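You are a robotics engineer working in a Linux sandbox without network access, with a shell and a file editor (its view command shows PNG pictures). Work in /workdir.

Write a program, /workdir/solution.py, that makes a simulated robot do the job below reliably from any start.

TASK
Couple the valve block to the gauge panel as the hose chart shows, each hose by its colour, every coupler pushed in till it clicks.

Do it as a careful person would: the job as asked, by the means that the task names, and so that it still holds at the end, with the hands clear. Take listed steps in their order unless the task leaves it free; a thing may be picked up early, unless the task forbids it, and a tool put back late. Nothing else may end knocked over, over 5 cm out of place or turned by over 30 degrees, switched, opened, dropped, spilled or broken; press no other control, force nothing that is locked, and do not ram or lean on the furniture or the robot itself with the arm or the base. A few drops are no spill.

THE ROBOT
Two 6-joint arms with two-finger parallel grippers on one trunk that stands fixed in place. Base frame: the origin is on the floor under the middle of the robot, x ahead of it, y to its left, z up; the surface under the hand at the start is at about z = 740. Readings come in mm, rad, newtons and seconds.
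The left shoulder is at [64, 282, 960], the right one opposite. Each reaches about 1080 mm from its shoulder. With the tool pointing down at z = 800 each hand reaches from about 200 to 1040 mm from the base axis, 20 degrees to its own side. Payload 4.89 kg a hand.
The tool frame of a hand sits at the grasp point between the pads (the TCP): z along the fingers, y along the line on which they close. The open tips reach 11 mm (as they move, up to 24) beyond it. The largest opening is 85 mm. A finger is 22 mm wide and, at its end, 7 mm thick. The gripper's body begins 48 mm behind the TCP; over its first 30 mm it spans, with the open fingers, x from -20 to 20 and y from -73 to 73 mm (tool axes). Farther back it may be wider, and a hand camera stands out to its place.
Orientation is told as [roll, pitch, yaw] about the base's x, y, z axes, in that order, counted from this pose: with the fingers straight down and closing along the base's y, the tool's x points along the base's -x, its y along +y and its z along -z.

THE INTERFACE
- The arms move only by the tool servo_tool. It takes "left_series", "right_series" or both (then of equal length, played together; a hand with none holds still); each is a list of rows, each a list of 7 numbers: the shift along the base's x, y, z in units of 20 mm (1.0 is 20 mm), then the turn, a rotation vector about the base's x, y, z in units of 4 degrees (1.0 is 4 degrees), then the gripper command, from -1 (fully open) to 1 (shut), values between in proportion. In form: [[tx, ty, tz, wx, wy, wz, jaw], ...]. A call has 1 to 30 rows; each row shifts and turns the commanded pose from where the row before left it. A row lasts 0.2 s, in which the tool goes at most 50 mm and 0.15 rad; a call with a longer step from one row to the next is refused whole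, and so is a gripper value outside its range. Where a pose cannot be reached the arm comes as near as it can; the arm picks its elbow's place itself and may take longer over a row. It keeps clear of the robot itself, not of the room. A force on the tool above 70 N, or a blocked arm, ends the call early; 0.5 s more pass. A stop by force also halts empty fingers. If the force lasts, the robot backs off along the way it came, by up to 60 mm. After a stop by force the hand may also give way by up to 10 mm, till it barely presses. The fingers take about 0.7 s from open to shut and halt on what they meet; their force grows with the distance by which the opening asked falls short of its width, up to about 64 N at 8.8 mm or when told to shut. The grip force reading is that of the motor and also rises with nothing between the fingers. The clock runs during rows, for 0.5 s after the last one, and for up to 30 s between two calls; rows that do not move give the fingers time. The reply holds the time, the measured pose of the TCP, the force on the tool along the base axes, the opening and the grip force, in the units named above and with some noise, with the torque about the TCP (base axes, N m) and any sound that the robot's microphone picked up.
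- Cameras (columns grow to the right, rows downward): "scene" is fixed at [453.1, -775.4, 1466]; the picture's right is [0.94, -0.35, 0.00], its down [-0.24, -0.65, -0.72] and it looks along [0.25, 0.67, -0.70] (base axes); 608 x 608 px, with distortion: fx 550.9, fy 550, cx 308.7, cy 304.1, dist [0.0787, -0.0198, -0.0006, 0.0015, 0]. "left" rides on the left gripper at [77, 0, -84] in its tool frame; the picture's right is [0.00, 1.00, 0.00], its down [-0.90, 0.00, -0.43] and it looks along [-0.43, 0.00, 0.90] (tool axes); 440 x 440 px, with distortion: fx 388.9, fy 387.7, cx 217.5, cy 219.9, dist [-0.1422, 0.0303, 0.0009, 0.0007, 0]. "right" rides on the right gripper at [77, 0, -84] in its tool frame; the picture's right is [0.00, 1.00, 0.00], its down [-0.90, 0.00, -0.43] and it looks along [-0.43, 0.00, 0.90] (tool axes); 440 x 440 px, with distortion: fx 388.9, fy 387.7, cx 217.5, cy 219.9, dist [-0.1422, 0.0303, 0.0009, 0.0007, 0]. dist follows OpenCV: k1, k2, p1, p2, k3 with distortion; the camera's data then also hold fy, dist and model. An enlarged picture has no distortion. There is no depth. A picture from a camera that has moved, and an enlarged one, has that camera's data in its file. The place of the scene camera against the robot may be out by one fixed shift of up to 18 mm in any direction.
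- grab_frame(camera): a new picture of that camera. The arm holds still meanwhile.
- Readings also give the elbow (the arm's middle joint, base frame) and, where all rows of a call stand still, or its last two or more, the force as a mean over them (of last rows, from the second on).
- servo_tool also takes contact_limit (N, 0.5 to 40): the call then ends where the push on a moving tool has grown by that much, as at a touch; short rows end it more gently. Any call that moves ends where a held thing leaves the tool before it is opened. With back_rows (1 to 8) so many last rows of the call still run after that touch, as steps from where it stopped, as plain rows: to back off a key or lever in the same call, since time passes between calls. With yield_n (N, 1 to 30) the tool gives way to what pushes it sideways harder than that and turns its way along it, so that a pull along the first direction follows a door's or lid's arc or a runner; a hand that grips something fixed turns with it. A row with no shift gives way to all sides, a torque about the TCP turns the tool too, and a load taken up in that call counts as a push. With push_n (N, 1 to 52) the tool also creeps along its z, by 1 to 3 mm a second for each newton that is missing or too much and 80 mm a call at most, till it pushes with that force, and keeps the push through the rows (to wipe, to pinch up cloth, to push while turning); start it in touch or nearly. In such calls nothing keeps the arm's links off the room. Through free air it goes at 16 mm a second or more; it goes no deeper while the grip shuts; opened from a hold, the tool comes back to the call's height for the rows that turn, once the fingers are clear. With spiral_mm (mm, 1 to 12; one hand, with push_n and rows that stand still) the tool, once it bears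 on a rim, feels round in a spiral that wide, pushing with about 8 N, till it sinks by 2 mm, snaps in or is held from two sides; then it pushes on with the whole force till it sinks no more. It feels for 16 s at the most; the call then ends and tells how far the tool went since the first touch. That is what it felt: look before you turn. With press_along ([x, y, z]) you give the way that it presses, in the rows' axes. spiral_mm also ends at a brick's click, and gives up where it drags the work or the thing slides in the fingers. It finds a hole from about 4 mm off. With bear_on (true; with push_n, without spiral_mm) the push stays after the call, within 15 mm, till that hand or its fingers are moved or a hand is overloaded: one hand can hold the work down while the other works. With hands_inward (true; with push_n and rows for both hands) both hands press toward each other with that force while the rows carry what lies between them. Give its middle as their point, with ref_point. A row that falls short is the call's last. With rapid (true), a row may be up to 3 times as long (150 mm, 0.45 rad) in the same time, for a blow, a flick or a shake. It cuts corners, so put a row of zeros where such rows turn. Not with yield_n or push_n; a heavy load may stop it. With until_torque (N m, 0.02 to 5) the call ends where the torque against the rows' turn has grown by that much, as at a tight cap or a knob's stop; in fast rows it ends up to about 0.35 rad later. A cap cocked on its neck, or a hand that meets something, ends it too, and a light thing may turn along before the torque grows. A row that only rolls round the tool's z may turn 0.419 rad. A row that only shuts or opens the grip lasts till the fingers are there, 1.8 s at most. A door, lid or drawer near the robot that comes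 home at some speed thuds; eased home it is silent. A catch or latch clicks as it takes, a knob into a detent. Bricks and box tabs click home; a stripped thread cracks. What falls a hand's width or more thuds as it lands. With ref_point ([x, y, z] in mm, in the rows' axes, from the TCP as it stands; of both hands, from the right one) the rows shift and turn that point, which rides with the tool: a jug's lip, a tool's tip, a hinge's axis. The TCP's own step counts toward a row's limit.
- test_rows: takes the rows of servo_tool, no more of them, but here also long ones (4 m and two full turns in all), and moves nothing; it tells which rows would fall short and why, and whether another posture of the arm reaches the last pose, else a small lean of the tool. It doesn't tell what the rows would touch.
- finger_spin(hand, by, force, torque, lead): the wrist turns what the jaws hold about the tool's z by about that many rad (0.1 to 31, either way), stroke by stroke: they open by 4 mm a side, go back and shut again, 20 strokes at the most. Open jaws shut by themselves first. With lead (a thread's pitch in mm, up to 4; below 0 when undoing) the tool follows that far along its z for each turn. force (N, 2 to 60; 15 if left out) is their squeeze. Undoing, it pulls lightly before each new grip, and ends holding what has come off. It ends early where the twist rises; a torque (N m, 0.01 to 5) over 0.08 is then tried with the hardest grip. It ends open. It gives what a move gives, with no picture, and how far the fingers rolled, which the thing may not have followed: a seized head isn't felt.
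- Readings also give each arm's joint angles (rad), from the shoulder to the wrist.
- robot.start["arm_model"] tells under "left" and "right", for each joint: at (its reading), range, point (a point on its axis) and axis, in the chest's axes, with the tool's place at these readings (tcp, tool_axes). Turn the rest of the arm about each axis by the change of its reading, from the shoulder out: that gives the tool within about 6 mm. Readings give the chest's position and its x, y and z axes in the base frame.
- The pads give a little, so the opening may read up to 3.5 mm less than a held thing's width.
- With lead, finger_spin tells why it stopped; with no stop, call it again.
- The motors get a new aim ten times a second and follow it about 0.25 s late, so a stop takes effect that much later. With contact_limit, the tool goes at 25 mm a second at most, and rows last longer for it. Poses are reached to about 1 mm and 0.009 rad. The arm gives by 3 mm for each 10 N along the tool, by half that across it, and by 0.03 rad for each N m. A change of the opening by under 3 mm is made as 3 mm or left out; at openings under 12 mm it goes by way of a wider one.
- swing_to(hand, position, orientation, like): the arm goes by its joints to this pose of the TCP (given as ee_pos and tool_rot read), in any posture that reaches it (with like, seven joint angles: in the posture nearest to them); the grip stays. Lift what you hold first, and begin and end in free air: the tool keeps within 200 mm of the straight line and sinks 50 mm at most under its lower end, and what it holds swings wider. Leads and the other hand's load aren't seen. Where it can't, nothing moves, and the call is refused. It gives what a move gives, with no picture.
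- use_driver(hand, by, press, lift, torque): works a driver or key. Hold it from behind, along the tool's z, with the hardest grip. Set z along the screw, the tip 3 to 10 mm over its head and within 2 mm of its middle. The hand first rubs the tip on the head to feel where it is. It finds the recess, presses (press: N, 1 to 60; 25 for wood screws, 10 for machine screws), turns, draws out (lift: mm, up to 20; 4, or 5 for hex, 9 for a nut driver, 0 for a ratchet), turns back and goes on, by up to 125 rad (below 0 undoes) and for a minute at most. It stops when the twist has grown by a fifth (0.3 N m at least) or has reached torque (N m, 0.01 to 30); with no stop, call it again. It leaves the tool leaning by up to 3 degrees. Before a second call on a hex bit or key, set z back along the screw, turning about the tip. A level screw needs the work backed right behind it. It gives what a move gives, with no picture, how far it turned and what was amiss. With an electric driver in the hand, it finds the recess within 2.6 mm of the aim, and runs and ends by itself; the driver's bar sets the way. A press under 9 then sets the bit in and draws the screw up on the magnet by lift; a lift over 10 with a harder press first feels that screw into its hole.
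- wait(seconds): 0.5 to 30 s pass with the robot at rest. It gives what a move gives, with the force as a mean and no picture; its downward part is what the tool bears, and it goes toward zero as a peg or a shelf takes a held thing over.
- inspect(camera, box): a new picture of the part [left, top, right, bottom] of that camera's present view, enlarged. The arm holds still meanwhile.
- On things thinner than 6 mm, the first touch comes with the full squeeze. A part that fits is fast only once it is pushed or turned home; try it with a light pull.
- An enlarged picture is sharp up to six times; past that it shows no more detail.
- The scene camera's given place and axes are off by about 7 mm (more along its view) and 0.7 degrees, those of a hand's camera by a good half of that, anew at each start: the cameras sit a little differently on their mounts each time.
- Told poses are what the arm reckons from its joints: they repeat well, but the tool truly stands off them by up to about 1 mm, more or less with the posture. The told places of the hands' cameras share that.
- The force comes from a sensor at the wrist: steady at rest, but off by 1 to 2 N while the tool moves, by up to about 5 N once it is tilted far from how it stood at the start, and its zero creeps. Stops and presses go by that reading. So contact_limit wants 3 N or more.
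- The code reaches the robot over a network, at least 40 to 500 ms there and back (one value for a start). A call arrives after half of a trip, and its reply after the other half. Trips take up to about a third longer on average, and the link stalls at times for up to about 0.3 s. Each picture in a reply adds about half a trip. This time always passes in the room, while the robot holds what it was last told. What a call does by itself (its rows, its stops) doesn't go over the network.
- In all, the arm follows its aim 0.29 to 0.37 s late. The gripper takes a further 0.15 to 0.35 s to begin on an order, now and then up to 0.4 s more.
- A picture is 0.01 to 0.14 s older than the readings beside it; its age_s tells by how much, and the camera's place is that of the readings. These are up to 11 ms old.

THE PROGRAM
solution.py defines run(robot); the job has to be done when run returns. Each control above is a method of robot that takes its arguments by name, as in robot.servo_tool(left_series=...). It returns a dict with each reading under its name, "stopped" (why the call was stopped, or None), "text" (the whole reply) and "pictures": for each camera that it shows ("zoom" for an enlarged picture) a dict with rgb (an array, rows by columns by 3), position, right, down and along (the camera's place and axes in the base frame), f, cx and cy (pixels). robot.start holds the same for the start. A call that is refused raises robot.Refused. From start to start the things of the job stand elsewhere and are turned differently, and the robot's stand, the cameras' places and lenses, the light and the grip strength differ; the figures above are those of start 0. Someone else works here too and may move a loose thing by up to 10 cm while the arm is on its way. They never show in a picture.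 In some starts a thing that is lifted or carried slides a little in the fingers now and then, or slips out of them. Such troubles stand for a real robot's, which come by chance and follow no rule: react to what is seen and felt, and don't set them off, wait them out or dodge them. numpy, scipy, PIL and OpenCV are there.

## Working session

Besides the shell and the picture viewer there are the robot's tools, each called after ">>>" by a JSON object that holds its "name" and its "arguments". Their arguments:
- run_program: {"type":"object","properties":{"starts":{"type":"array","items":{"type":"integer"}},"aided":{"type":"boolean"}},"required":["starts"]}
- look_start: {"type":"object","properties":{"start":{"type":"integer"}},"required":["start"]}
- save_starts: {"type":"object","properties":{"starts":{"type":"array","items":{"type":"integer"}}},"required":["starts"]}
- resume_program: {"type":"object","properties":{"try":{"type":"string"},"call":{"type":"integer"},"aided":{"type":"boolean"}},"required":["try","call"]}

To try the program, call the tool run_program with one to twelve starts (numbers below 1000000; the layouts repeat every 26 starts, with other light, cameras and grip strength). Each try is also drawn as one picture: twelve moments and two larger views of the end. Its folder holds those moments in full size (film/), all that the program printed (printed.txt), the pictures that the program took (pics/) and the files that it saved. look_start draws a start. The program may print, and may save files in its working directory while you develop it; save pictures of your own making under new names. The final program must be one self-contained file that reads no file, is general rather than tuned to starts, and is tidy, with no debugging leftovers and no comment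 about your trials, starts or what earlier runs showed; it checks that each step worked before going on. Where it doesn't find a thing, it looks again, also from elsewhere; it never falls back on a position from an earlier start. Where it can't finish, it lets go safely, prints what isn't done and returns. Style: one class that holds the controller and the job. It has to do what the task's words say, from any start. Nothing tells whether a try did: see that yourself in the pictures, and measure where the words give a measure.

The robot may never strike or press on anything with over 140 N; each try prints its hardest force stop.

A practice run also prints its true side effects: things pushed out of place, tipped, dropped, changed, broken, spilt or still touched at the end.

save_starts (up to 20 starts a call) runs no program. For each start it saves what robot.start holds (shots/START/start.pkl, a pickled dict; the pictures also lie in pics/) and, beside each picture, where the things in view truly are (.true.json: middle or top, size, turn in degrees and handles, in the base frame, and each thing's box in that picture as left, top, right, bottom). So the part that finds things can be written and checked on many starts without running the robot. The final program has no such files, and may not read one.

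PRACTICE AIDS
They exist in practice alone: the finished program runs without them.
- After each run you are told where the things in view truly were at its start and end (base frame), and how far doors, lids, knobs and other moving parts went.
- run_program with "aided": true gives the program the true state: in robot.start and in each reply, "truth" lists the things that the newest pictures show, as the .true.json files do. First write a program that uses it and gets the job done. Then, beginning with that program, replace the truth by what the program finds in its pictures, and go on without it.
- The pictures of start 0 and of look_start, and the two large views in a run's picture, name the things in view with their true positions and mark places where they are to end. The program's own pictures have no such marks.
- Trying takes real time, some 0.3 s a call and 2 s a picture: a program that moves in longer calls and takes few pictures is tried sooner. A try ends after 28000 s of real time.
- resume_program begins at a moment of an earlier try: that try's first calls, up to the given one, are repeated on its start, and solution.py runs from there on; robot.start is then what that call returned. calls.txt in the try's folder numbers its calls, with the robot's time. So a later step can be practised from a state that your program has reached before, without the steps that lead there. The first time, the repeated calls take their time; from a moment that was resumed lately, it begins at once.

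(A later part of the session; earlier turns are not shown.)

```bash
cd /workdir && sed -n 1,420p core.py
```

```text
"""Couple the valve block to the gauge panel as the hose chart shows.

Lengths are in mm, angles in degrees, forces in N.  A hand's attitude is a yaw about the
vertical, a pitch that swings the fingers toward the side of the hand camera, and seldom a roll.
"""
import itertools
from collections import Counter

import cv2
import numpy as np
from scipy.ndimage import map_coordinates, minimum_filter1d
from scipy.optimize import least_squares
from scipy.spatial.transform import Rotation

HANDS = ("left", "right")
OTHER, SIDE = {"left": "right", "right": "left"}, {"left": 1, "right": -1}
UP = np.array([0.0, 0.0, 1.0])

# Hue range of each hose colour; black is told by its darkness.
HUES = {"red": (-25, 12), "orange": (12, 35), "yellow": (35, 70), "green": (85, 170), "blue": (195, 255)}
COLOURS = (*HUES, "black")
BLACK = COLOURS.index("black")

# The rig, from the middle of the valve ports at bench level: x away from the robot, y to its left.
PORT_NAMES = ("PTABRL", "123456")
VALVE, GAUGE = 0, 1
ROW_X, ROW_PITCH, ROW_TOP = (0.0, 138.0), (46.0, 54.0), (42.0, 34.0)
LABEL_SIZE, LABEL_X, PORT_RISE = 26.5, -29.0, 14.0
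BENCH_X, BENCH_Y = (-165.0, 520.0), 640.0
# Fixed things as x from, x to, half width, height at the front, height at the back.
VALVE_BLOCK = ((-46, 20, 138, 42, 42), (-11, 11, 126, 56, 56), (-30, 2, 166, 32, 32))
GAUGE_PANEL = ((90, 160, 162, 34, 34), (127, 149, 146, 48, 48), (160, 262, 162, 40, 100), (188, 232, 192, 32, 32))
CHART, BACK_WALL = ((275, 520, 400, 10, 420),), ((520, 900, 900, 500, 500),)
FIXTURES = VALVE_BLOCK + GAUGE_PANEL + CHART + BACK_WALL
CHART_FACE = ((280, 520, 420, 0, 280),)
LOOPS = ((-30, 170, 150, 250, 250),)    # where the coupled hoses stand
LITTER = ((*BENCH_X, BENCH_Y, 30, 30),)  # where the loose ones lie

# A hose has a coupler at each end: steel nose, coloured sleeve, steel ferrule.
NOSE, SLEEVE, FERRULE, RADIUS = 13.0, 28.0, 15.0, 8.0
HANG = 460.0                            # how far below the hand the other end of a hoisted hose hangs
SPAN = 220.0                            # how far apart two hands carry the ends of a hose
HOISTED, CARRIED = 620.0, 310.0         # heights of a hand that hoists a hose, and of one over the coupled hoses

# Cells of a bench map hold the number of a colour, or one of these.
BARE, UNSEEN = -1, -2

# Points of a hand in its tool frame.
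CAMERA, CAMERA_TILT = np.array([77.0, 0.0, -84.0]), 25.5
HEEL = np.array([-11.0, 0.0, 24.0])     # fingertip corner that touches the bench
TOE = np.array([11.0, 0.0, 24.0])       # fingertip corner that pushes a standing coupler home
GRIP = np.array([-6.5, 0.0, 18.6])      # point between the pads that lies on a held coupler's axis
GRIP_BEHIND = 4.5                       # how far that point is behind the middle of the sleeve
LEAN = 57.0                             # how far a hand leans back over a hose that it is free to take as it likes
LEAST_LEAN = (20.0, 50.0)               # the lean that it needs for a valve port and for a gauge port
TWISTS = (-20.0, -70.0, 40.0)           # yaws of the left hand in its tries to present the hanging end of a hose
# A coupler may take a hose down with it, and then does not click.  Each try at a port therefore comes down on
# another line (ahead and to the left of the port), and may push harder.
DETOURS = ((0, 0), (20, 16), (20, -16), (-20, -16), (-20, 16), (26, 0))
PUSHES = (39.0, 41.0, 46.0, 52.0)
OPEN, AJAR, NARROW = 85.0, 28.0, 21.0
STIFFNESS = 2.0                         # N for each mm that a pushing hand is held back


class Trouble(Exception):
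    """A step did not work out."""


class HoseJob:
    """Controller of the two arms and the job of coupling the hoses."""

    def __init__(self, robot):
        self.robot = robot
        self.state = dict(robot.start)
        self.sounds = []
        self.opening = dict.fromkeys(HANDS, OPEN)
        self.mount = {hand: np.zeros(6) for hand in HANDS}
        self.tint = {hand: np.ones(3) for hand in HANDS}
        self.arms = {hand: self.measure_arm(hand) for hand in HANDS}
        self.rig = {}
        self.origin = np.array([720.0, 0.0, 740.0])
        self.rig_axes = np.eye(3)
        self.outline = self.hull_points(AJAR)
        self.chart = {}         # colour -> its gauge port and its valve port
        self.side = {}          # colour -> 1 if the hose lies on the left, -1 on the right
        self.standing = {}      # port -> colour of the coupler that stands in it
        self.clicked = set()
        self.balks = Counter()  # port -> how often a coupler would not go into it
        self.blocked = set()    # ports that are to be cleared before the next try
        self.awkward = []       # places where a coupler could not be taken
        # What each hand holds: the coupler's colour, the hand's lean against it, its nose in the tool frame,
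        # whether the grip is still trusted, and how often the hose has been hoisted by it.
        self.held = dict.fromkeys(HANDS)
        self.parked = set()
        self.busy = "right"     # the hand that moved last
        self.snagged = set()    # hands that may have a hose hooked on them

    # ------------------------------------------------------------------ geometry

    @staticmethod
    def turn(axis, angle):
        return Rotation.from_euler(axis, angle, degrees=True).as_matrix()

    @staticmethod
    def attitude(yaw, pitch, roll=0.0):
        """Tool axes as columns."""
        angles = np.radians([yaw, pitch, roll])
        (cy, cp, cr), (sy, sp, sr) = np.cos(angles), np.sin(angles)
        return np.array([[cy, -sy * cr, sy * sr], [sy, cy * cr, -cy * sr], [0, sr, cr]]) @ [[-cp, 0, -sp], [0, 1, 0], [sp, 0, -cp]]

    @staticmethod
    def wrap(angle):
        return (angle + 180.0) % 360.0 - 180.0

    def to_base(self, points):
        return np.asarray(points, float) @ self.rig_axes.T + self.origin

    def to_rig(self, points):
        return (np.asarray(points, float) - self.origin) @ self.rig_axes

    @staticmethod
    def label_place(row, column):
        return np.array([ROW_X[row] + LABEL_X, (2.5 - column) * ROW_PITCH[row], ROW_TOP[row]])

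    def port_place(self, port, hand=None):
        """Middle of a port's mouth; with a hand, as that arm reckons it."""
        local = self.label_place(*port) + [-LABEL_X, 0.0, PORT_RISE]
        if hand is None:
            return self.to_base(local)
        return self.rig[hand][:3] + self.turn("z", self.rig[hand][3]) @ local

    # ------------------------------------------------------------------ reach and clearance

    def measure_arm(self, hand):
        model = self.state["arm_model"][hand]
        points = np.array(model["point"]) + self.state["chest position"]
        across = np.array(model["axis"][1])
        planar = points - np.outer(points @ across, across)
        hand_link = np.linalg.norm(points[6] - points[5] - (points[6] - points[5]) @ np.array(model["axis"][6])
                                   * np.array(model["axis"][6]))
        wrist = points[5] + np.array(model["axis"][5]) * ((points[6] - points[5]) @ np.array(model["axis"][5]))
        return {"base": points[0], "offset": (points[5] - points[0]) @ across, "link": hand_link,
                "tool": np.linalg.norm(np.array(model["tcp"]) + self.state["chest position"] - wrist),
                "span": np.linalg.norm(planar[3] - planar[1]) + np.linalg.norm(planar[4] - planar[3])}

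    def heading(self, hand, place):
        away = np.asarray(place) - self.arms[hand]["base"]
        return np.degrees(np.arctan2(away[1], away[0]))

    def unwind(self, hand, place, yaw):
        """The turn of that yaw which the wrist can take at this place."""
        heading = self.heading(hand, place)
        return heading + self.wrap(yaw - heading)

    def posture(self, hand, place, axes):
        """Spare reach of the arm, twist of its last joint, and the places of its two wrist housings."""
        arm = self.arms[hand]
        wrist = place - arm["tool"] * axes[:, 2]
        away = wrist - arm["base"]
        swing = np.arctan2(away[1], away[0]) - np.arcsin(arm["offset"] / max(np.hypot(*away[:2]), 200.0))
        ahead = np.array([np.cos(swing), np.sin(swing), 0.0])
        x, y, z = axes[:, 2]
        link = np.array([-z * ahead[0], -z * ahead[1], x * ahead[0] + y * ahead[1]])
        link /= max(np.linalg.norm(link), 1e-6)
        joint = wrist - arm["link"] * link
        spare = arm["span"] - np.hypot((joint - arm["base"]) @ ahead, joint[2] - arm["base"][2])
        twist = np.degrees(np.arctan2(link @ axes[:, 1], -link @ axes[:, 0]))
        return spare, twist, np.array([wrist, joint])

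    def reaches(self, hand, place, *angles, margin=16.0):
        spare, twist, _ = self.posture(hand, place, self.attitude(*angles))
        return spare > margin and abs(twist) < 160.0 and abs(self.wrap(angles[0] - self.heading(hand, place))) < 160.0

    @staticmethod
    def hand_parts(opening):
        """Corners of the convex parts of a hand, in its tool frame: fingers first."""
        inner = opening / 2
        tip = 24.0 - 13.0 * (opening / OPEN) ** 2.5
        parts = []
        for side in (-1, 1):
            pad = itertools.product((-11, 11), (inner, inner + 7), (tip, tip - 38))
            back = itertools.product((-11, 11), (inner + 7, inner + 12), (tip - 6, tip - 38))
            link = [*itertools.product((-15, 15), (inner + 2, inner + 32), (tip - 42,)),
                    *itertools.product((-19, 19), (10, 66 + opening / 12), (-62, -82))]
            parts += [np.array(list(part), float) * [1, side, 1] for part in (pad, back, link)]
        ring = [(39 * np.cos(a), 39 * np.sin(a)) for a in np.arange(8) * np.pi / 4]
        parts.append(np.array([(x, y, z) for x, y in ring for z in (-100, -150, -200)]))
        parts.append(np.array(list(itertools.product((-54, -30), (-20, 20), (-84, -120))), float))
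        parts.append(np.array([(x, y, z) for x, z in ((65, -97), (88, -83), (98, -104), (76, -115))
                               for y in (-15, 15)], float))
        return parts

    def hull_points(self, opening):
        """Points that outline a hand."""
        points = [(a + b) / 2 for part in self.hand_parts(opening)
                  for a, b in itertools.combinations_with_replacement(part, 2)]
        return np.unique(np.round(points), axis=0)

    def gap_to(self, fixtures, points):
        """Distance of each point from these fixtures and from the standing couplers."""
        x, y, z = self.to_rig(points).T
        gap = np.full(len(x), 1e3)
        for x0, x1, half, front, back in fixtures:
            top = np.interp(x, (x0, x1), (front, back))
            slope = np.hypot(1.0, (back - front) / (x1 - x0))
            outside = np.stack([np.maximum(x0 - x, x - x1), np.abs(y) - half, (z - top) / slope])
            gap = np.minimum(gap, np.linalg.norm(np.maximum(outside, 0), axis=0) + np.minimum(outside.max(0), 0))
        for port in self.standing:
            px, py, pz = self.to_rig(self.port_place(port))
            gap = np.minimum(gap, np.maximum(np.hypot(x - px, y - py) - RADIUS, z - pz - SLEEVE - FERRULE - 5))
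        return gap

    def clearance(self, hand, place, *angles, fixtures=FIXTURES):
        axes = self.attitude(*angles)
        housings = self.posture(hand, place, axes)[2]
        return min(self.gap_to(fixtures, place + self.outline @ axes.T).min(), self.gap_to(fixtures, housings).min() - 70.0)

    def hands_by_distance(self, place):
        return sorted(HANDS, key=lambda hand: np.linalg.norm(place - self.arms[hand]["base"]))

    # ------------------------------------------------------------------ arm control

    def note(self, reply):
        self.state.update(reply)
        if reply.get("heard"):
            self.sounds.append(str(reply["heard"]))
        return reply

    def pose(self, hand):
        axes = Rotation.from_euler("xyz", self.state[hand + "_tool_rot"]).as_matrix() @ self.attitude(0, 0)
        return np.array(self.state[hand + "_ee_pos"], float), axes

    def angles(self, hand):
        place, axes = self.pose(hand)
        yaw = np.degrees(np.arctan2(-axes[0, 1], axes[1, 1]))
        return self.unwind(hand, place, yaw), np.degrees(np.arctan2(axes[2, 0], -axes[2, 2]))

    def point(self, hand, local):
        place, axes = self.pose(hand)
        return place + axes @ local

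    def force(self, hand):
        return np.array(self.state[hand + "_ft_force"], float)

    def row(self, hand, shift=(0, 0, 0), turn=(0, 0, 0)):
        jaw = float(np.clip(1 - 2 * self.opening[hand] / OPEN, -1, 1))
        return [float(v) / 20 for v in shift] + [float(np.degrees(v)) / 4 for v in turn] + [jaw]

    def play(self, series, **options):
        """Run the rows given for each hand; tells whether they all ran."""
        count = max(len(rows) for rows in series.values())
        series = {hand: rows + [self.row(hand)] * (count - len(rows)) for hand, rows in series.items()}
        for first in range(0, count, 30):
            part = {hand + "_series": rows[first:first + 30] for hand, rows in series.items()}
            reply = self.note(self.robot.servo_tool(**part, **options))
            if reply["stopped"] or "out of reach" in reply["text"]:
                return False
        return True

    def rows_through(self, hand, poses, speed, least=1):
        """Rows through poses (place, yaw, pitch and maybe roll), drawn in toward the arm's base where they are too far."""
        place, axes = self.pose(hand)
        last = np.r_[place, self.angles(hand), np.degrees(np.arcsin(axes[2, 1]))]
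        rows = []
        for goal, yaw, *tilts in poses:
            goal = np.r_[goal, self.unwind(hand, goal, yaw), tilts, 0.0][:6]
            change = goal - last
            count = max(least, int(np.ceil(max(np.linalg.norm(change[:3]) / speed, np.linalg.norm(change[3:]) / 7.5))))
            for step in range(1, count + 1):
                now = last + change * step / count
                next_place, next_axes = now[:3], self.attitude(*now[3:])
                for _ in range(4):
                    lack = 6.0 - self.posture(hand, next_place, next_axes)[0]
                    inward = (self.arms[hand]["base"] - next_place) * [1, 1, 0]
                    next_place = next_place + max(lack, 0.0) * inward / np.linalg.norm(inward)
                turn = Rotation.from_matrix(next_axes @ axes.T).as_rotvec()
                parts = int(np.ceil(max(np.linalg.norm(next_place - place) / 49, np.linalg.norm(turn) / 0.148, 0.1)))
                rows += [self.row(hand, (next_place - place) / parts, turn / parts)] * parts
                place, axes = next_place, next_axes
            last = goal
        return rows

    def follow(self, hand, poses, speed=45.0, rest=0, **options):
        return self.play({hand: self.rows_through(hand, poses, speed) + [self.row(hand)] * rest}, **options)

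    def go(self, hand, place, yaw, pitch, **options):
        return self.follow(hand, [(place, yaw, pitch)], **options)

    def shift(self, hand, by, speed=10.0, rest=0, **options):
        """Move the commanded place, whatever the tool is bearing on."""
        count = max(1, int(np.ceil(np.linalg.norm(by) / speed)))
        return self.play({hand: [self.row(hand, np.asarray(by) / count)] * count + [self.row(hand)] * rest}, **options)

    def pause(self, seconds):
        self.note(self.robot.wait(seconds=seconds))

    def set_jaws(self, hand, opening):
        self.opening[hand] = opening
        self.play({hand: [self.row(hand)]})
        return self.state[hand + "_width"]

    def at_height(self, place, height):
        return np.r_[place[:2], self.origin[2] + height]

    def move(self, hand, poses, speed=45.0, rest=0, **options):
        self.drive({hand: self.rows_through(hand, poses, speed) + [self.row(hand)] * rest}, **options)

    def move_together(self, poses):
        """Take each of these hands to its pose, all in step."""
        count = max(len(self.rows_through(hand, [pose], 22.0)) for hand, pose in poses.items())
        self.drive({hand: self.rows_through(hand, [pose], 22.0, count) for hand, pose in poses.items()})

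    def drive(self, series, **options):
        """Run rows that should meet nothing; gently, once a hand has been held up."""
        if self.snagged.intersection(series):
            options.setdefault("contact_limit", 18.0)
        if not self.play(series, **options):
            self.snagged.update(hand for hand in series if not self.held[hand] or self.holds_sleeve(hand))
            raise Trouble(f"the {' and the '.join(series)} arm could not go on")

    def rise(self, hand, height):
        """Go straight up; among the hoses with care, stepping aside where one catches on the hand."""
        place, angles = self.pose(hand)[0], self.angles(hand)
        _, y, z = self.to_rig(place)
        if z > height - 25.0:
            return
        if abs(y) > 330.0 or not (self.standing or self.held[hand]):
            return self.move(hand, [(self.at_height(place, height), *angles)])
        for aside in ((0, 0, 0), (70, 0, 0), (-70, 0, 0), (0, 90, 0), (0, -90, 0)):
            foot = place + self.turn("z", angles[0]) @ aside
            if any(aside):
                here = self.pose(hand)[0]
                slack = max(self.to_rig(here)[2] - 90.0, z)
                self.follow(hand, [(self.at_height(spot, slack), *angles) for spot in (here, foot)], contact_limit=12.0)
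            if self.go(hand, self.at_height(foot, height), *angles, contact_limit=12.0):
                return
            self.snagged.add(hand)
            if not self.state["stopped"]:
                break
        raise Trouble(f"the {hand} hand is caught")

    def travel(self, hand, place, yaw, pitch):
        """Take an empty hand to a pose by way of the free air over the bench and the hoses."""
        self.take_over(hand)
        start, height = self.pose(hand)[0], 340.0 if self.standing else 200.0
        near = np.linalg.norm(place - start) < 160.0 and np.hypot(*self.wrap(np.subtract(self.angles(hand), (yaw, pitch)))) < 60.0
        if near and self.to_rig([start, place])[:, 2].min() > 150.0:
            return self.move(hand, [(place, yaw, pitch)])
        self.rise(hand, height)
        self.move(hand, [(self.at_height(place, max(height, self.to_rig(place)[2])), yaw, pitch), (place, yaw, pitch)])

    def park(self, hand):
        if hand not in self.parked:
            self.rise(hand, 340.0)
            self.move(hand, [(np.array([480.0, SIDE[hand] * 560.0, self.origin[2] + 340.0]), 0.0, 0.0)])
            self.parked.add(hand)
            self.snagged.discard(hand)

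    def take_over(self, hand):
        """Get the other arm out of the way, unless it holds a hose."""
        if not self.held[OTHER[hand]]:
            self.park(OTHER[hand])
        self.parked.discard(hand)
        self.busy = hand

    # ------------------------------------------------------------------ cameras

    def picture(self, hand, around=None, span=90.0):
        """A picture of a hand camera; around a place, an enlarged one about span wide."""
        if around is None:
            shot = self.note(self.robot.grab_frame(camera=hand))["pictures"][hand]
        else:
            whole = around[0]
            middle = self.project(whole, around[1])[0]
            half = np.clip(span / 2 * whole["K"][0, 0] / np.linalg.norm(around[1] - whole["origin"]), 40, 200)
            middle = np.clip(middle, half, whole["rgb"].shape[0] - half)
            box = [int(v) for v in np.r_[middle - half, middle + half]]
            shot = self.note(self.robot.inspect(camera=hand, box=box))["pictures"]["zoom"]
        view = {"hand": hand, "rgb": shot["rgb"].astype(np.float32), "tool": self.pose(hand),
                "opening": self.state[hand + "_width"], "lens": np.array(shot.get("dist", np.zeros(5)), float),
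                "K": np.array([[shot["f"], 0, shot["cx"]], [0, shot.get("fy", shot["f"]), shot["cy"]], [0, 0, 1.0]]),
                "told": (np.array(shot["position"], float), np.array([shot["right"], shot["down"], shot["along"]]))}
        return self.mounted(view, self.mount[hand])

    @staticmethod
    def mounted(view, mount):
        """The view with its camera's place and axes corrected for the way it sits on its mount."""
        origin, axes = view["told"]
        axes = Rotation.from_rotvec(mount[3:], degrees=True).as_matrix() @ axes
        return {**view, "origin": origin - mount[:3] @ axes, "axes": axes}

    @staticmethod
    def project(view, points):
        local = (np.reshape(points, (-1, 3)) - view["origin"]) @ view["axes"].T
        x, y = np.clip(local[:, :2] / np.maximum(local[:, 2:], 1.0), -1.5, 1.5).T
        k1, k2, p1, p2, k3 = view["lens"]
        r2 = x * x + y * y
        scale = 1 + r2 * (k1 + r2 * (k2 + r2 * k3))
        bent = np.c_[x * scale + 2 * p1 * x * y + p2 * (r2 + 2 * x * x), y * scale + p1 * (r2 + 2 * y * y) + 2 * p2 * x * y]
        return bent * np.diag(view["K"])[:2] + view["K"][:2, 2]

    @staticmethod
    def straighten(view, pixels):
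        """Pixels as directions in the camera's axes, with a depth of one."""
        flat = cv2.undistortPointsIter(np.asarray(pixels, float).reshape(-1, 1, 2), view["K"], view["lens"],
                                       None, None, (cv2.TERM_CRITERIA_COUNT, 20, 0)).reshape(-1, 2)
        return np.c_[flat, np.ones(len(flat))]

    @staticmethod
    def on_level(view, directions, level):
        rays = directions @ view["axes"]
        return view["origin"] + rays * ((level - view["origin"][2]) / np.minimum(rays[:, 2], -1e-3))[:, None]

    def vantage(self, hand, target, distance, yaw, pitch=CAMERA_TILT, aside=0.0):
        """A pose in reach that has the camera look at the target, as near to this attitude as may be."""
        heading = self.heading(hand, target)
        off = self.wrap(yaw - heading)
        for cut, share in sorted(itertools.product(range(0, 65, 5), (1.0, 0.75, 0.5, 0.25, 0.0)),
                                 key=lambda c: c[0] + 0.2 * abs(off) * (1 - c[1])):
            axes = self.attitude(heading + off * share, pitch - cut)
```

```bash
cd /workdir && sed -n 420,800p core.py
```

```text
            axes = self.attitude(heading + off * share, pitch - cut)
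            sight = self.attitude(heading + off * share, pitch - cut - CAMERA_TILT)[:, 2]
            place = target - distance * sight - axes @ CAMERA + aside * axes[:, 1]
            place[2] = max(place[2], self.origin[2] + 170.0)
            if pitch - cut > -45 and self.reaches(hand, place, heading + off * share, pitch - cut):
                return place, heading + off * share, pitch - cut
        return None

    def look(self, hand, target, distance, yaw, pitch=CAMERA_TILT, aside=0.0):
        pose = self.vantage(hand, target, distance, yaw, pitch, aside)
        if pose is None:
            return None
        self.opening[hand] = OPEN
        self.travel(hand, *pose)
        return self.picture(hand)

    def unhidden(self, view):
        """Pixels that the hand's own fingers leave free."""
        free = np.ones(view["rgb"].shape[:2], np.uint8)
        place, axes = view["tool"]
        for part in self.hand_parts(view["opening"])[:6]:
            corners = self.project(view, place + part @ axes.T)
            cv2.fillConvexPoly(free, cv2.convexHull(np.round(corners).astype(np.int32)), 0)
        size = int(view["K"][0, 0] / 40) | 1
        return cv2.erode(free, np.ones((size, size), np.uint8)) > 0

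    def facing(self, view, fixtures, margin=3.0):
        """Pixels whose line of sight meets one of these fixtures."""
        size = len(view["rgb"])
        grid = np.mgrid[:size:2, :size:2][::-1]
        rays = self.straighten(view, grid.reshape(2, -1).T) @ view["axes"] @ self.rig_axes
        hit = np.zeros(len(rays), bool)
        for x0, x1, half, front, back in fixtures:
            slope = (back - front) / (x1 - x0)
            normals = np.array([(-1, 0, 0), (1, 0, 0), (0, -1, 0), (0, 1, 0), (0, 0, -1), (-slope, 0, 1)])
            room = np.array([-x0, x1, half, half, 0, front - slope * x0]) + margin - normals @ self.to_rig(view["origin"])
            rate = rays @ normals.T + 1e-9
            hit |= np.where(rate < 0, room / rate, 0).max(1) < np.where(rate > 0, room / rate, np.inf).min(1)
        return hit.reshape(grid.shape[1:]).repeat(2, 0).repeat(2, 1)[:size, :size]

    def sample(self, view, image, points, outside):
        """Values of an image at the pixels where a view shows these points."""
        u, v = np.round(self.project(view, points)).astype(int).T
        inside = (np.minimum(u, v) >= 0) & (np.maximum(u, v) < len(image))
        return np.where(inside, image[v * inside, u * inside], outside).reshape(np.shape(points)[:-1])

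    def paint(self, view, distance, darkness=0.47):
        """For things at about this distance: each pixel's hose colour or BARE, and its light.

        The light is the logarithm of the whiteness against the bench around: high on steel, low on any sleeve.
        """
        scale = view["K"][0, 0] / distance
        rgb = cv2.GaussianBlur(view["rgb"], (0, 0), max(0.6, 0.3 * scale)) / self.tint[view["hand"]].astype(np.float32)
        hue, saturation, value = cv2.split(cv2.cvtColor(rgb / 255, cv2.COLOR_RGB2HSV))
        hue, white = np.where(hue > 300, hue - 360, hue), rgb.min(2) / 255
        small = cv2.resize(white, None, fx=0.25, fy=0.25, interpolation=cv2.INTER_AREA)
        ground = cv2.resize(cv2.morphologyEx(small, cv2.MORPH_CLOSE, self.disc(11 * scale)), value.shape[::-1])
        painted = np.full(value.shape, BARE, np.int8)
        painted[(value < darkness * ground) & (saturation < 0.3)] = BLACK
        for number, (low, high) in enumerate(HUES.values()):
            painted[(hue >= low) & (hue < high) & (saturation > 0.3) & (saturation * value > 0.045)] = number
        return painted, np.log(np.clip(white / np.maximum(ground, 0.004), 0.15, 1.27))

    @staticmethod
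    def disc(width):
        return cv2.getStructuringElement(cv2.MORPH_ELLIPSE, (int(width) | 1, int(width) | 1))

    # ------------------------------------------------------------------ finding the rig

    def find_labels(self, view):
        """Corners of the white port labels in a view, as directions."""
        white = cv2.GaussianBlur(view["rgb"].min(2), (0, 0), 0.7)
        bright = (white > 0.6 * np.percentile(white, 90)).astype(np.uint8)
        labels = []
        for contour in cv2.findContours(bright, cv2.RETR_LIST, cv2.CHAIN_APPROX_NONE)[0]:
            if cv2.contourArea(contour, True) > -120:
                continue
            hull = cv2.convexHull(contour)
            quad = cv2.approxPolyDP(hull, 0.04 * cv2.arcLength(hull, True), True).reshape(-1, 2).astype(float)
            if len(quad) != 4 or quad.min() < 5 or quad.max() > len(white) - 6:
                continue
            flat = self.on_level(view, self.straighten(view, quad), self.origin[2] + np.mean(ROW_TOP))
            if np.abs(np.linalg.norm(flat - np.roll(flat, 1, 0), axis=1) - LABEL_SIZE).max() > 6:
                continue
            edges = [self.fit_edge(view, white, quad[i], quad[(i + 1) % 4], quad.mean(0)) for i in range(4)]
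            if all(edge is not None for edge in edges):
                corners = np.cross(np.roll(edges, 1, 0), edges)
                labels.append(corners / corners[:, 2:])
        return labels

    def fit_edge(self, view, white, start, end, inside):
        """The straight edge of a label between two rough corners, as a line in the camera's axes."""
        normal = np.array([end[1] - start[1], start[0] - end[0]]) / np.linalg.norm(end - start)
        normal *= np.sign(normal @ (start - inside))
        steps = np.arange(-1.5, 4.01, 0.25)
        feet = start + np.linspace(0.15, 0.85, 12)[:, None] * (end - start)
        probes = feet[:, None] + steps[:, None] * normal
        fall = -np.diff(map_coordinates(white, [probes[..., 1], probes[..., 0]], order=3), axis=1)
        if fall.max(1).min() <= 0:
            return None
        fall = np.maximum(fall - 0.5 * fall.max(1, keepdims=True), 0)
        points = self.straighten(view, feet + (fall @ (steps[1:] - 0.125) / fall.sum(1))[:, None] * normal)[:, :2]
        _, spread, directions = np.linalg.svd(points - points.mean(0))
        if spread[1] / np.sqrt(len(points)) * view["K"][0, 0] > 0.3:
            return None
        return np.r_[directions[1], -directions[1] @ points.mean(0)]

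    def name_labels(self, view, labels):
        """Match labels to the rig's pattern: pairs of port and corners, and the rig's place and yaw."""
        ports = list(itertools.product((VALVE, GAUGE), range(6)))
        pattern = np.array([self.label_place(*port) for port in ports])
        seen = np.array([self.on_level(view, corners, self.origin[2] + np.mean(ROW_TOP)).mean(0) for corners in labels])
        best, best_score = ([], None), 0.0
        for yaw in range(-12, 13, 2):
            turned = pattern @ self.turn("z", yaw).T
            for centre, anchor in itertools.product(seen, turned):
                miss = np.linalg.norm((seen[:, None] - (turned + centre - anchor))[..., :2], axis=2)
                score = np.maximum(1 - (miss.min(1) / 11) ** 2, 0).sum()
                if score > best_score:
                    pairs = [(ports[m.argmin()], corners) for m, corners in zip(miss, labels) if m.min() < 11]
                    best, best_score = (pairs, np.r_[(centre - anchor)[:2], self.origin[2], yaw]), score
        return best

    def find_rig(self):
        """Find the two blocks roughly, by their labels."""
        for y, x in itertools.product((0.0, -150.0, 150.0, -300.0, 300.0), (0.0, 100.0, -100.0)):
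            hand = "right" if y <= 0 else "left"
            view = self.look(hand, np.array([760.0 + x, y - 30.0, self.origin[2]]), 440.0, 0.0, 5.0)
            pairs, rig = self.name_labels(view, self.find_labels(view)) if view else ([], None)
            if len(pairs) >= 8:
                self.origin, self.rig_axes = rig[:3], self.turn("z", rig[3])
                return
        raise Trouble("the valve block and the gauge panel were not found")

    def calibrate(self, hand):
        """Fit the camera's mount and the rig's place to the labels, seen from several sides."""
        target = self.to_base([45.0, 0.0, 40.0])
        heading = self.heading(hand, target)
        sightings, views = [], 0
        for yaw, pitch, distance in ((0, 15, 320), (65, 10, 320), (65, -20, 280), (0, -25, 280), (-65, -20, 280),
                                     (-65, 10, 320), (-30, 0, 360), (30, 0, 360), (0, -10, 400)):
            if views >= 6:
                break
            view = self.look(hand, target, distance, heading + yaw, pitch)
            found = 0
            for corners in self.find_labels(view) if view else []:
                for port in itertools.product((VALVE, GAUGE), range(6)):
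                    flat = self.to_rig(self.on_level(view, corners, self.origin[2] + ROW_TOP[port[0]]))
                    if np.linalg.norm(flat.mean(0) - self.label_place(*port)) < 20:
                        signs = np.sign(flat - flat.mean(0)) * [1, 1, 0]
                        sightings.append((view, corners, self.label_place(*port) + signs * LABEL_SIZE / 2))
                        found += 1
            views += found >= 3
        if views < 4:
            raise Trouble(f"the {hand} camera saw too few labels")

        def misses(x):
            turn = self.turn("z", x[9])
            out = []
            for view, corners, model in sightings:
                view = self.mounted(view, x[:6])
                local = (model @ turn.T + x[6:9] - view["origin"]) @ view["axes"].T
                out.append((local[:, :2] / local[:, 2:] - corners[:, :2]).ravel() * view["K"][0, 0])
            return np.concatenate(out)

        yaw = np.degrees(np.arctan2(self.rig_axes[1, 0], self.rig_axes[0, 0]))
        fit = least_squares(misses, np.r_[np.zeros(6), self.origin, yaw], loss="cauchy", f_scale=0.6)
        if np.median(np.abs(fit.fun)) > 0.8:
            raise Trouble(f"the labels do not fit the {hand} camera's views")
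        self.mount[hand], self.rig[hand] = fit.x[:6], fit.x[6:]
        rig = np.mean(list(self.rig.values()), axis=0)
        self.origin, self.rig_axes = rig[:3], self.turn("z", rig[3])
        self.tint[hand] = self.bench_tint([sighting[0] for sighting in sightings[::4]])

    def bench_tint(self, views):
        """The colour cast of a camera, from the grey bench in front of the valve block."""
        spots = self.to_base(list(itertools.product(range(-150, -70, 10), range(-200, 201, 20), [0])))
        samples = []
        for view in views:
            u, v = np.round(self.project(view, spots)).astype(int).T
            inside = (np.minimum(u, v) >= 0) & (np.maximum(u, v) < len(view["rgb"]))
            samples.append(cv2.blur(view["rgb"], (5, 5))[v[inside], u[inside]])
        samples = np.concatenate(samples)
        return np.median(samples / samples.mean(1, keepdims=True), axis=0)

    # ------------------------------------------------------------------ reading the chart

    def read_chart(self):
        """Which two ports each colour joins, from the dots at the ends of the chart's lines."""
        for (distance, pitch), y in itertools.product(((540, -20), (620, -10), (460, -35)), (0, -130, 130)):
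            view = self.look(HANDS[y < 0] if y else self.busy, self.to_base([400.0, y, 130.0]), distance, 0.0, pitch)
            rows = view and self.chart_rows(view, distance)
            if rows:
                self.chart = {colour: ((GAUGE, rows[0].index(colour)), (VALVE, rows[1].index(colour)))
                              for colour in COLOURS}
                return
        raise Trouble("the hose chart could not be read")

    def chart_rows(self, view, distance):
        """The colours of the chart's upper and lower dots from left to right, or None."""
        on_chart, painted = self.unhidden(view) & self.facing(view, CHART_FACE), self.paint(view, distance, 0.6)[0]
        pixels = np.argwhere(on_chart & (painted != BARE))
        directions = self.straighten(view, pixels[:, ::-1])[:, :2]
        depths = {}
        for number, colour in enumerate(COLOURS):
            mask = (painted == number).astype(np.uint8)
            depth, pieces = cv2.distanceTransform(mask, cv2.DIST_L2, 5), cv2.connectedComponents(mask)[1]
            depths[colour] = cv2.GaussianBlur(depth * ~np.isin(pieces, pieces[depth > 10.0]), (0, 0), 1.0)[tuple(pixels.T)]
        dots = {}
        for colour in HUES:
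            first = depths[colour].argmax()
            second = (depths[colour] * (np.abs(pixels[:, 0] - pixels[first, 0]) > 40)).argmax()
            dots[colour] = sorted((first, second), key=lambda dot: -pixels[dot, 0])
        rows = []
        for row in (0, 1):
            found = {colour: dots[colour][row] for colour in HUES}
            off = np.abs(np.polyval(np.polyfit(*directions[list(found.values())].T, 1), directions[:, 0]) - directions[:, 1])
            found["black"] = (depths["black"] * (off < 0.01)).argmax()
            order = sorted(COLOURS, key=lambda colour: -directions[found[colour], 0])
            steps = -np.diff([directions[found[colour], 0] for colour in order])
            radii = [depths[colour][dot] for colour, dot in found.items()]
            if (off[list(found.values())].max() >= 0.01 or steps.min() < 0.65 * steps.max()
                    or min(radii) < max(0.55 * max(radii), 2.5)):
                return None
            rows.append(order)
        return rows

    # ------------------------------------------------------------------ finding couplers on the bench

    def top_view(self, view):
        """The painted view and its light as maps of the bench, one cell per mm."""
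        painted, light = self.paint(view, view["origin"][2] - self.origin[2])
        painted = np.where(self.unhidden(view) & ~self.facing(view, FIXTURES), painted, UNSEEN)
        x, y = np.mgrid[BENCH_X[0]:BENCH_X[1], -BENCH_Y:BENCH_Y]
        points = self.to_base(np.dstack([x, y, np.full(x.shape, RADIUS)]))
        return self.sample(view, painted, points, UNSEEN), self.sample(view, light, points, 0.0)

    def survey(self, strips):
        """Maps of the bench's colours and light, from views over these distances to the left of the rig."""
        plan = np.full((int(BENCH_X[1] - BENCH_X[0]), int(2 * BENCH_Y)), UNSEEN, np.int8)
        light, nearest = np.zeros(plan.shape), np.full(plan.shape, np.inf)
        for y in strips:
            view = self.look(HANDS[y < 0] if y else self.busy, self.to_base([20.0, y, 0.0]), 420.0, 0.0, 20.0)
            if view:
                (part, lit), off = self.top_view(view), np.abs(np.arange(-BENCH_Y, BENCH_Y) - y)
                better = (part != UNSEEN) & (off < nearest)
                plan, light, nearest = np.where(better, part, plan), np.where(better, lit, light), np.where(better, off, nearest)
        return plan, light

    @staticmethod
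    def read_map(plan, points, outside=UNSEEN):
        """Cells of a bench map at points given in the rig's x and y."""
        cells = np.round(points[..., :2] - [BENCH_X[0], -BENCH_Y]).astype(int)
        inside = np.all((cells >= 0) & (cells < plan.shape), axis=-1)
        return np.where(inside, plan[cells[..., 0] * inside, cells[..., 1] * inside], outside)

    def cells_beside(self, plan, coupler, backward, across):
        """Cells of a bench map in a grid that is laid out from the middle of a coupler."""
        grid = np.array(list(itertools.product(backward, across, [0.0])), float)
        return self.read_map(plan, self.to_rig(coupler["middle"] + grid @ self.turn("z", coupler["yaw"]).T))

    def crowding(self, plan, coupler):
        """The share of the room for the fingers that other things take up."""
        return np.mean(self.cells_beside(plan, coupler, range(-10, 25, 2), [*range(-22, -11, 2), *range(12, 23, 2)]) > BARE)

    def find_couplers(self, plan, light, colour):
        """Lying couplers of a colour on the bench maps, best first: middle of the sleeve, yaw, tilt and score."""
        own = plan == COLOURS.index(colour)
        if colour == "black":
            own |= (plan == BARE) & (light < np.log(0.63))
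        spots = np.argwhere(cv2.blur(own.astype(np.float32), (13, 13))[::2, ::2] > 0.6) * 2.0 + [BENCH_X[0], -BENCH_Y]
        spots = spots[(spots[:, 0] > BENCH_X[0] + 6) & (spots[:, 0] < CHART[0][0])]
        yaws = np.tile(np.arange(0, 360, 7.5), len(spots))
        spots = spots.repeat(48, 0)

        def patch(layer, backward, across):
            grid = np.array([complex(*cell) for cell in itertools.product(backward, across)])
            offsets = np.exp(1j * np.radians(yaws))[:, None] * grid
            return self.read_map(layer, spots[:, None] + np.dstack([offsets.real, offsets.imag]), 0)

        likely = patch(own, (-8, 8), (0,)).any(1) & ~patch(own, (-21, 21), (0,)).all(1)
        spots, yaws = spots[likely], yaws[likely]
        along, across, core = range(-12, 13, 4), range(-6, 7, 3), (-2, 0, 2)
        body = patch(own, along, across).mean(1)
        hose, beyond = (np.max([patch(own, stretch, (side,)).mean(1) for side in (-3, 0, 3)], axis=0)
                        for stretch in (range(33, 43, 3), range(-40, -30, 3)))
        flanks = np.sort([(patch(light, along, (11 * side,)) - patch(light, along, (6 * side,))).mean(1)
                          for side in (-1, 1)], axis=0)
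        score = (7.4 * body + 2.9 * hose - 5.2 * beyond + 0.9 * flanks[0] + 2.8 * flanks[1] - 13.5
                 + 8.4 * patch(light, (-18, -21, -24), core).max(1) + 3.6 * patch(light, (18, 21, 24), core).mean(1)
                 - 4.3 * patch(light, along, across).max(1))
        score[body < 0.65] = -np.inf
        found = []
        while score.size and score.max() > -2.5:
            best = score.argmax()
            found.append({"colour": colour, "middle": self.to_base([*spots[best], RADIUS]), "tilt": 0.0,
                          "yaw": self.wrap(yaws[best] + self.rig["right"][3]), "score": score[best]})
            offsets = (spots - spots[best]) @ self.turn("z", yaws[best])[:2, :2]
            score[(np.abs(offsets[:, 0]) < 26) & (np.abs(offsets[:, 1]) < 13)] = -np.inf
        return found

    def nose_axis(self, coupler):
        return self.attitude(coupler["yaw"], coupler["tilt"])[:, 0]

    def sleeve_gap(self, view, directions, middle, axes):
        """How far directions of a view pass outside the outline of a sleeve, in mm."""
        ring = np.linspace(0, 2 * np.pi, 24, endpoint=False)
        rims = np.array([(end, RADIUS * np.cos(a), RADIUS * np.sin(a)) for end in (-SLEEVE / 2, SLEEVE / 2) for a in ring])
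        local = (middle + rims @ axes.T - view["origin"]) @ view["axes"].T
        flat = local[:, :2] / local[:, 2:]
        outline = flat[cv2.convexHull(flat.astype(np.float32), returnPoints=False).ravel()]
        edges = np.roll(outline, -1, 0) - outline
        normals = edges[:, ::-1] * [1, -1] / np.linalg.norm(edges, axis=1, keepdims=True)
        return (directions[:, :2] @ normals.T - (outline * normals).sum(1)).max(1) * local[:, 2].mean()

    def sleeve_outline(self, view, coupler, distance):
        """Directions of a view that show an edge near the outline of a roughly placed sleeve."""
        scale, pose = view["K"][0, 0] / distance, (coupler["middle"], self.attitude(coupler["yaw"], coupler["tilt"]))
        painted, light = self.paint(view, distance)
        if coupler["colour"] == "black":    # a shadow can be as dark as this sleeve, but it has no sharp edge
            slope = np.dstack([cv2.Sobel(light, cv2.CV_32F, *order) for order in ((1, 0), (0, 1))]) * scale / 8
            edges = cv2.Canny(*cv2.split((1000 * slope).astype(np.int16)), 130, 260, L2gradient=True)
            rows, columns = np.nonzero((edges > 0) & self.unhidden(view))
            pixels, slope = np.c_[columns, rows][::2], slope[rows, columns][::2]
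            brighter = pixels + scale * slope / np.linalg.norm(slope, axis=1, keepdims=True)
        else:
            mask = ((painted == COLOURS.index(coupler["colour"])) & self.unhidden(view)).astype(np.uint8)
            for step, width in ((cv2.MORPH_CLOSE, 2.5), (cv2.MORPH_OPEN, 3.0)):
                mask = cv2.morphologyEx(mask, step, self.disc(width * scale))
            contours = cv2.findContours(mask, cv2.RETR_EXTERNAL, cv2.CHAIN_APPROX_NONE)[0]
            pixels, brighter = np.concatenate([np.zeros((0, 1, 2)), *contours])[::2], None
        if len(pixels) == 0:
            return np.zeros((0, 3))
        directions = self.straighten(view, pixels)
        gap = self.sleeve_gap(view, directions, *pose)
        outward = True if brighter is None else self.sleeve_gap(view, self.straighten(view, brighter), *pose) > gap + 0.7
        return directions[(np.abs(gap) < 7) & outward]

    def fit_sleeve(self, sightings):
        """A coupler's pose from the outline of its sleeve, or None; a single view leaves height and tilt as they are.

        Each sighting is a view and the coupler as it was roughly placed for that view.
        """
        outlines = []
        for view, coupler in sightings:
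            distance = np.linalg.norm(coupler["middle"] - view["origin"])
            directions, scale = self.sleeve_outline(view, coupler, distance), view["K"][0, 0] / distance
            if len(directions) < 16 * scale:
                return None
            outlines.append((view, directions, scale))
        rough = self.attitude(coupler["yaw"], coupler["tilt"])
        free = np.diag([1.0, 1.0, 1.0, 4.0, 4.0, 1.0])[[0, 1, 4, 5] if len(sightings) == 1 else slice(None)]

        def placed(change):
            *shift, tilt, slant, swell = change @ free
            return coupler["middle"] + shift, rough @ Rotation.from_rotvec([0.0, tilt, slant], degrees=True).as_matrix(), swell

        def misses(change):
            middle, axes, swell = placed(change)
            gaps = [self.sleeve_gap(view, directions, middle, axes) - swell for view, directions, _ in outlines]
            return np.r_[np.concatenate(gaps), (change @ free)[3] / 30, 3 * swell]

        fits = []
        for aside, tolerance in ((0.0, 2.0), (-2.5, 1.0), (2.5, 1.0)):
            change = np.r_[aside * rough[:2, 1], np.zeros(len(free) - 2)]
            change = least_squares(misses, change, loss="cauchy", f_scale=tolerance, max_nfev=20).x
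            fits.append(least_squares(misses, change, loss="cauchy", f_scale=0.4, max_nfev=20))
        fit = min(fits, key=lambda fit: fit.cost)
        middle, axes, swell = placed(fit.x)
        share = (np.abs(fit.fun) < 0.8).sum() / sum((SLEEVE + 2 * RADIUS) * scale for _, _, scale in outlines)
        if share < 0.6 or abs(swell) > 1.1:
            return None
        yaw, tilt = np.degrees([np.arctan2(-axes[1, 0], -axes[0, 0]), np.arcsin(axes[2, 0])])
        return {**coupler, "middle": middle, "yaw": yaw, "tilt": tilt, "fit": share, "swell": swell}

    def sleeve_front(self, view, coupler, reach):
        """How far the front edge of a sleeve is seen ahead of where it should be, or None."""
        painted, light = self.paint(view, np.linalg.norm(coupler["middle"] - view["origin"]))
        own = painted == COLOURS.index(coupler["colour"])
        if coupler["colour"] != "black":
            light = np.where(own, -1.0, 0.0)
```

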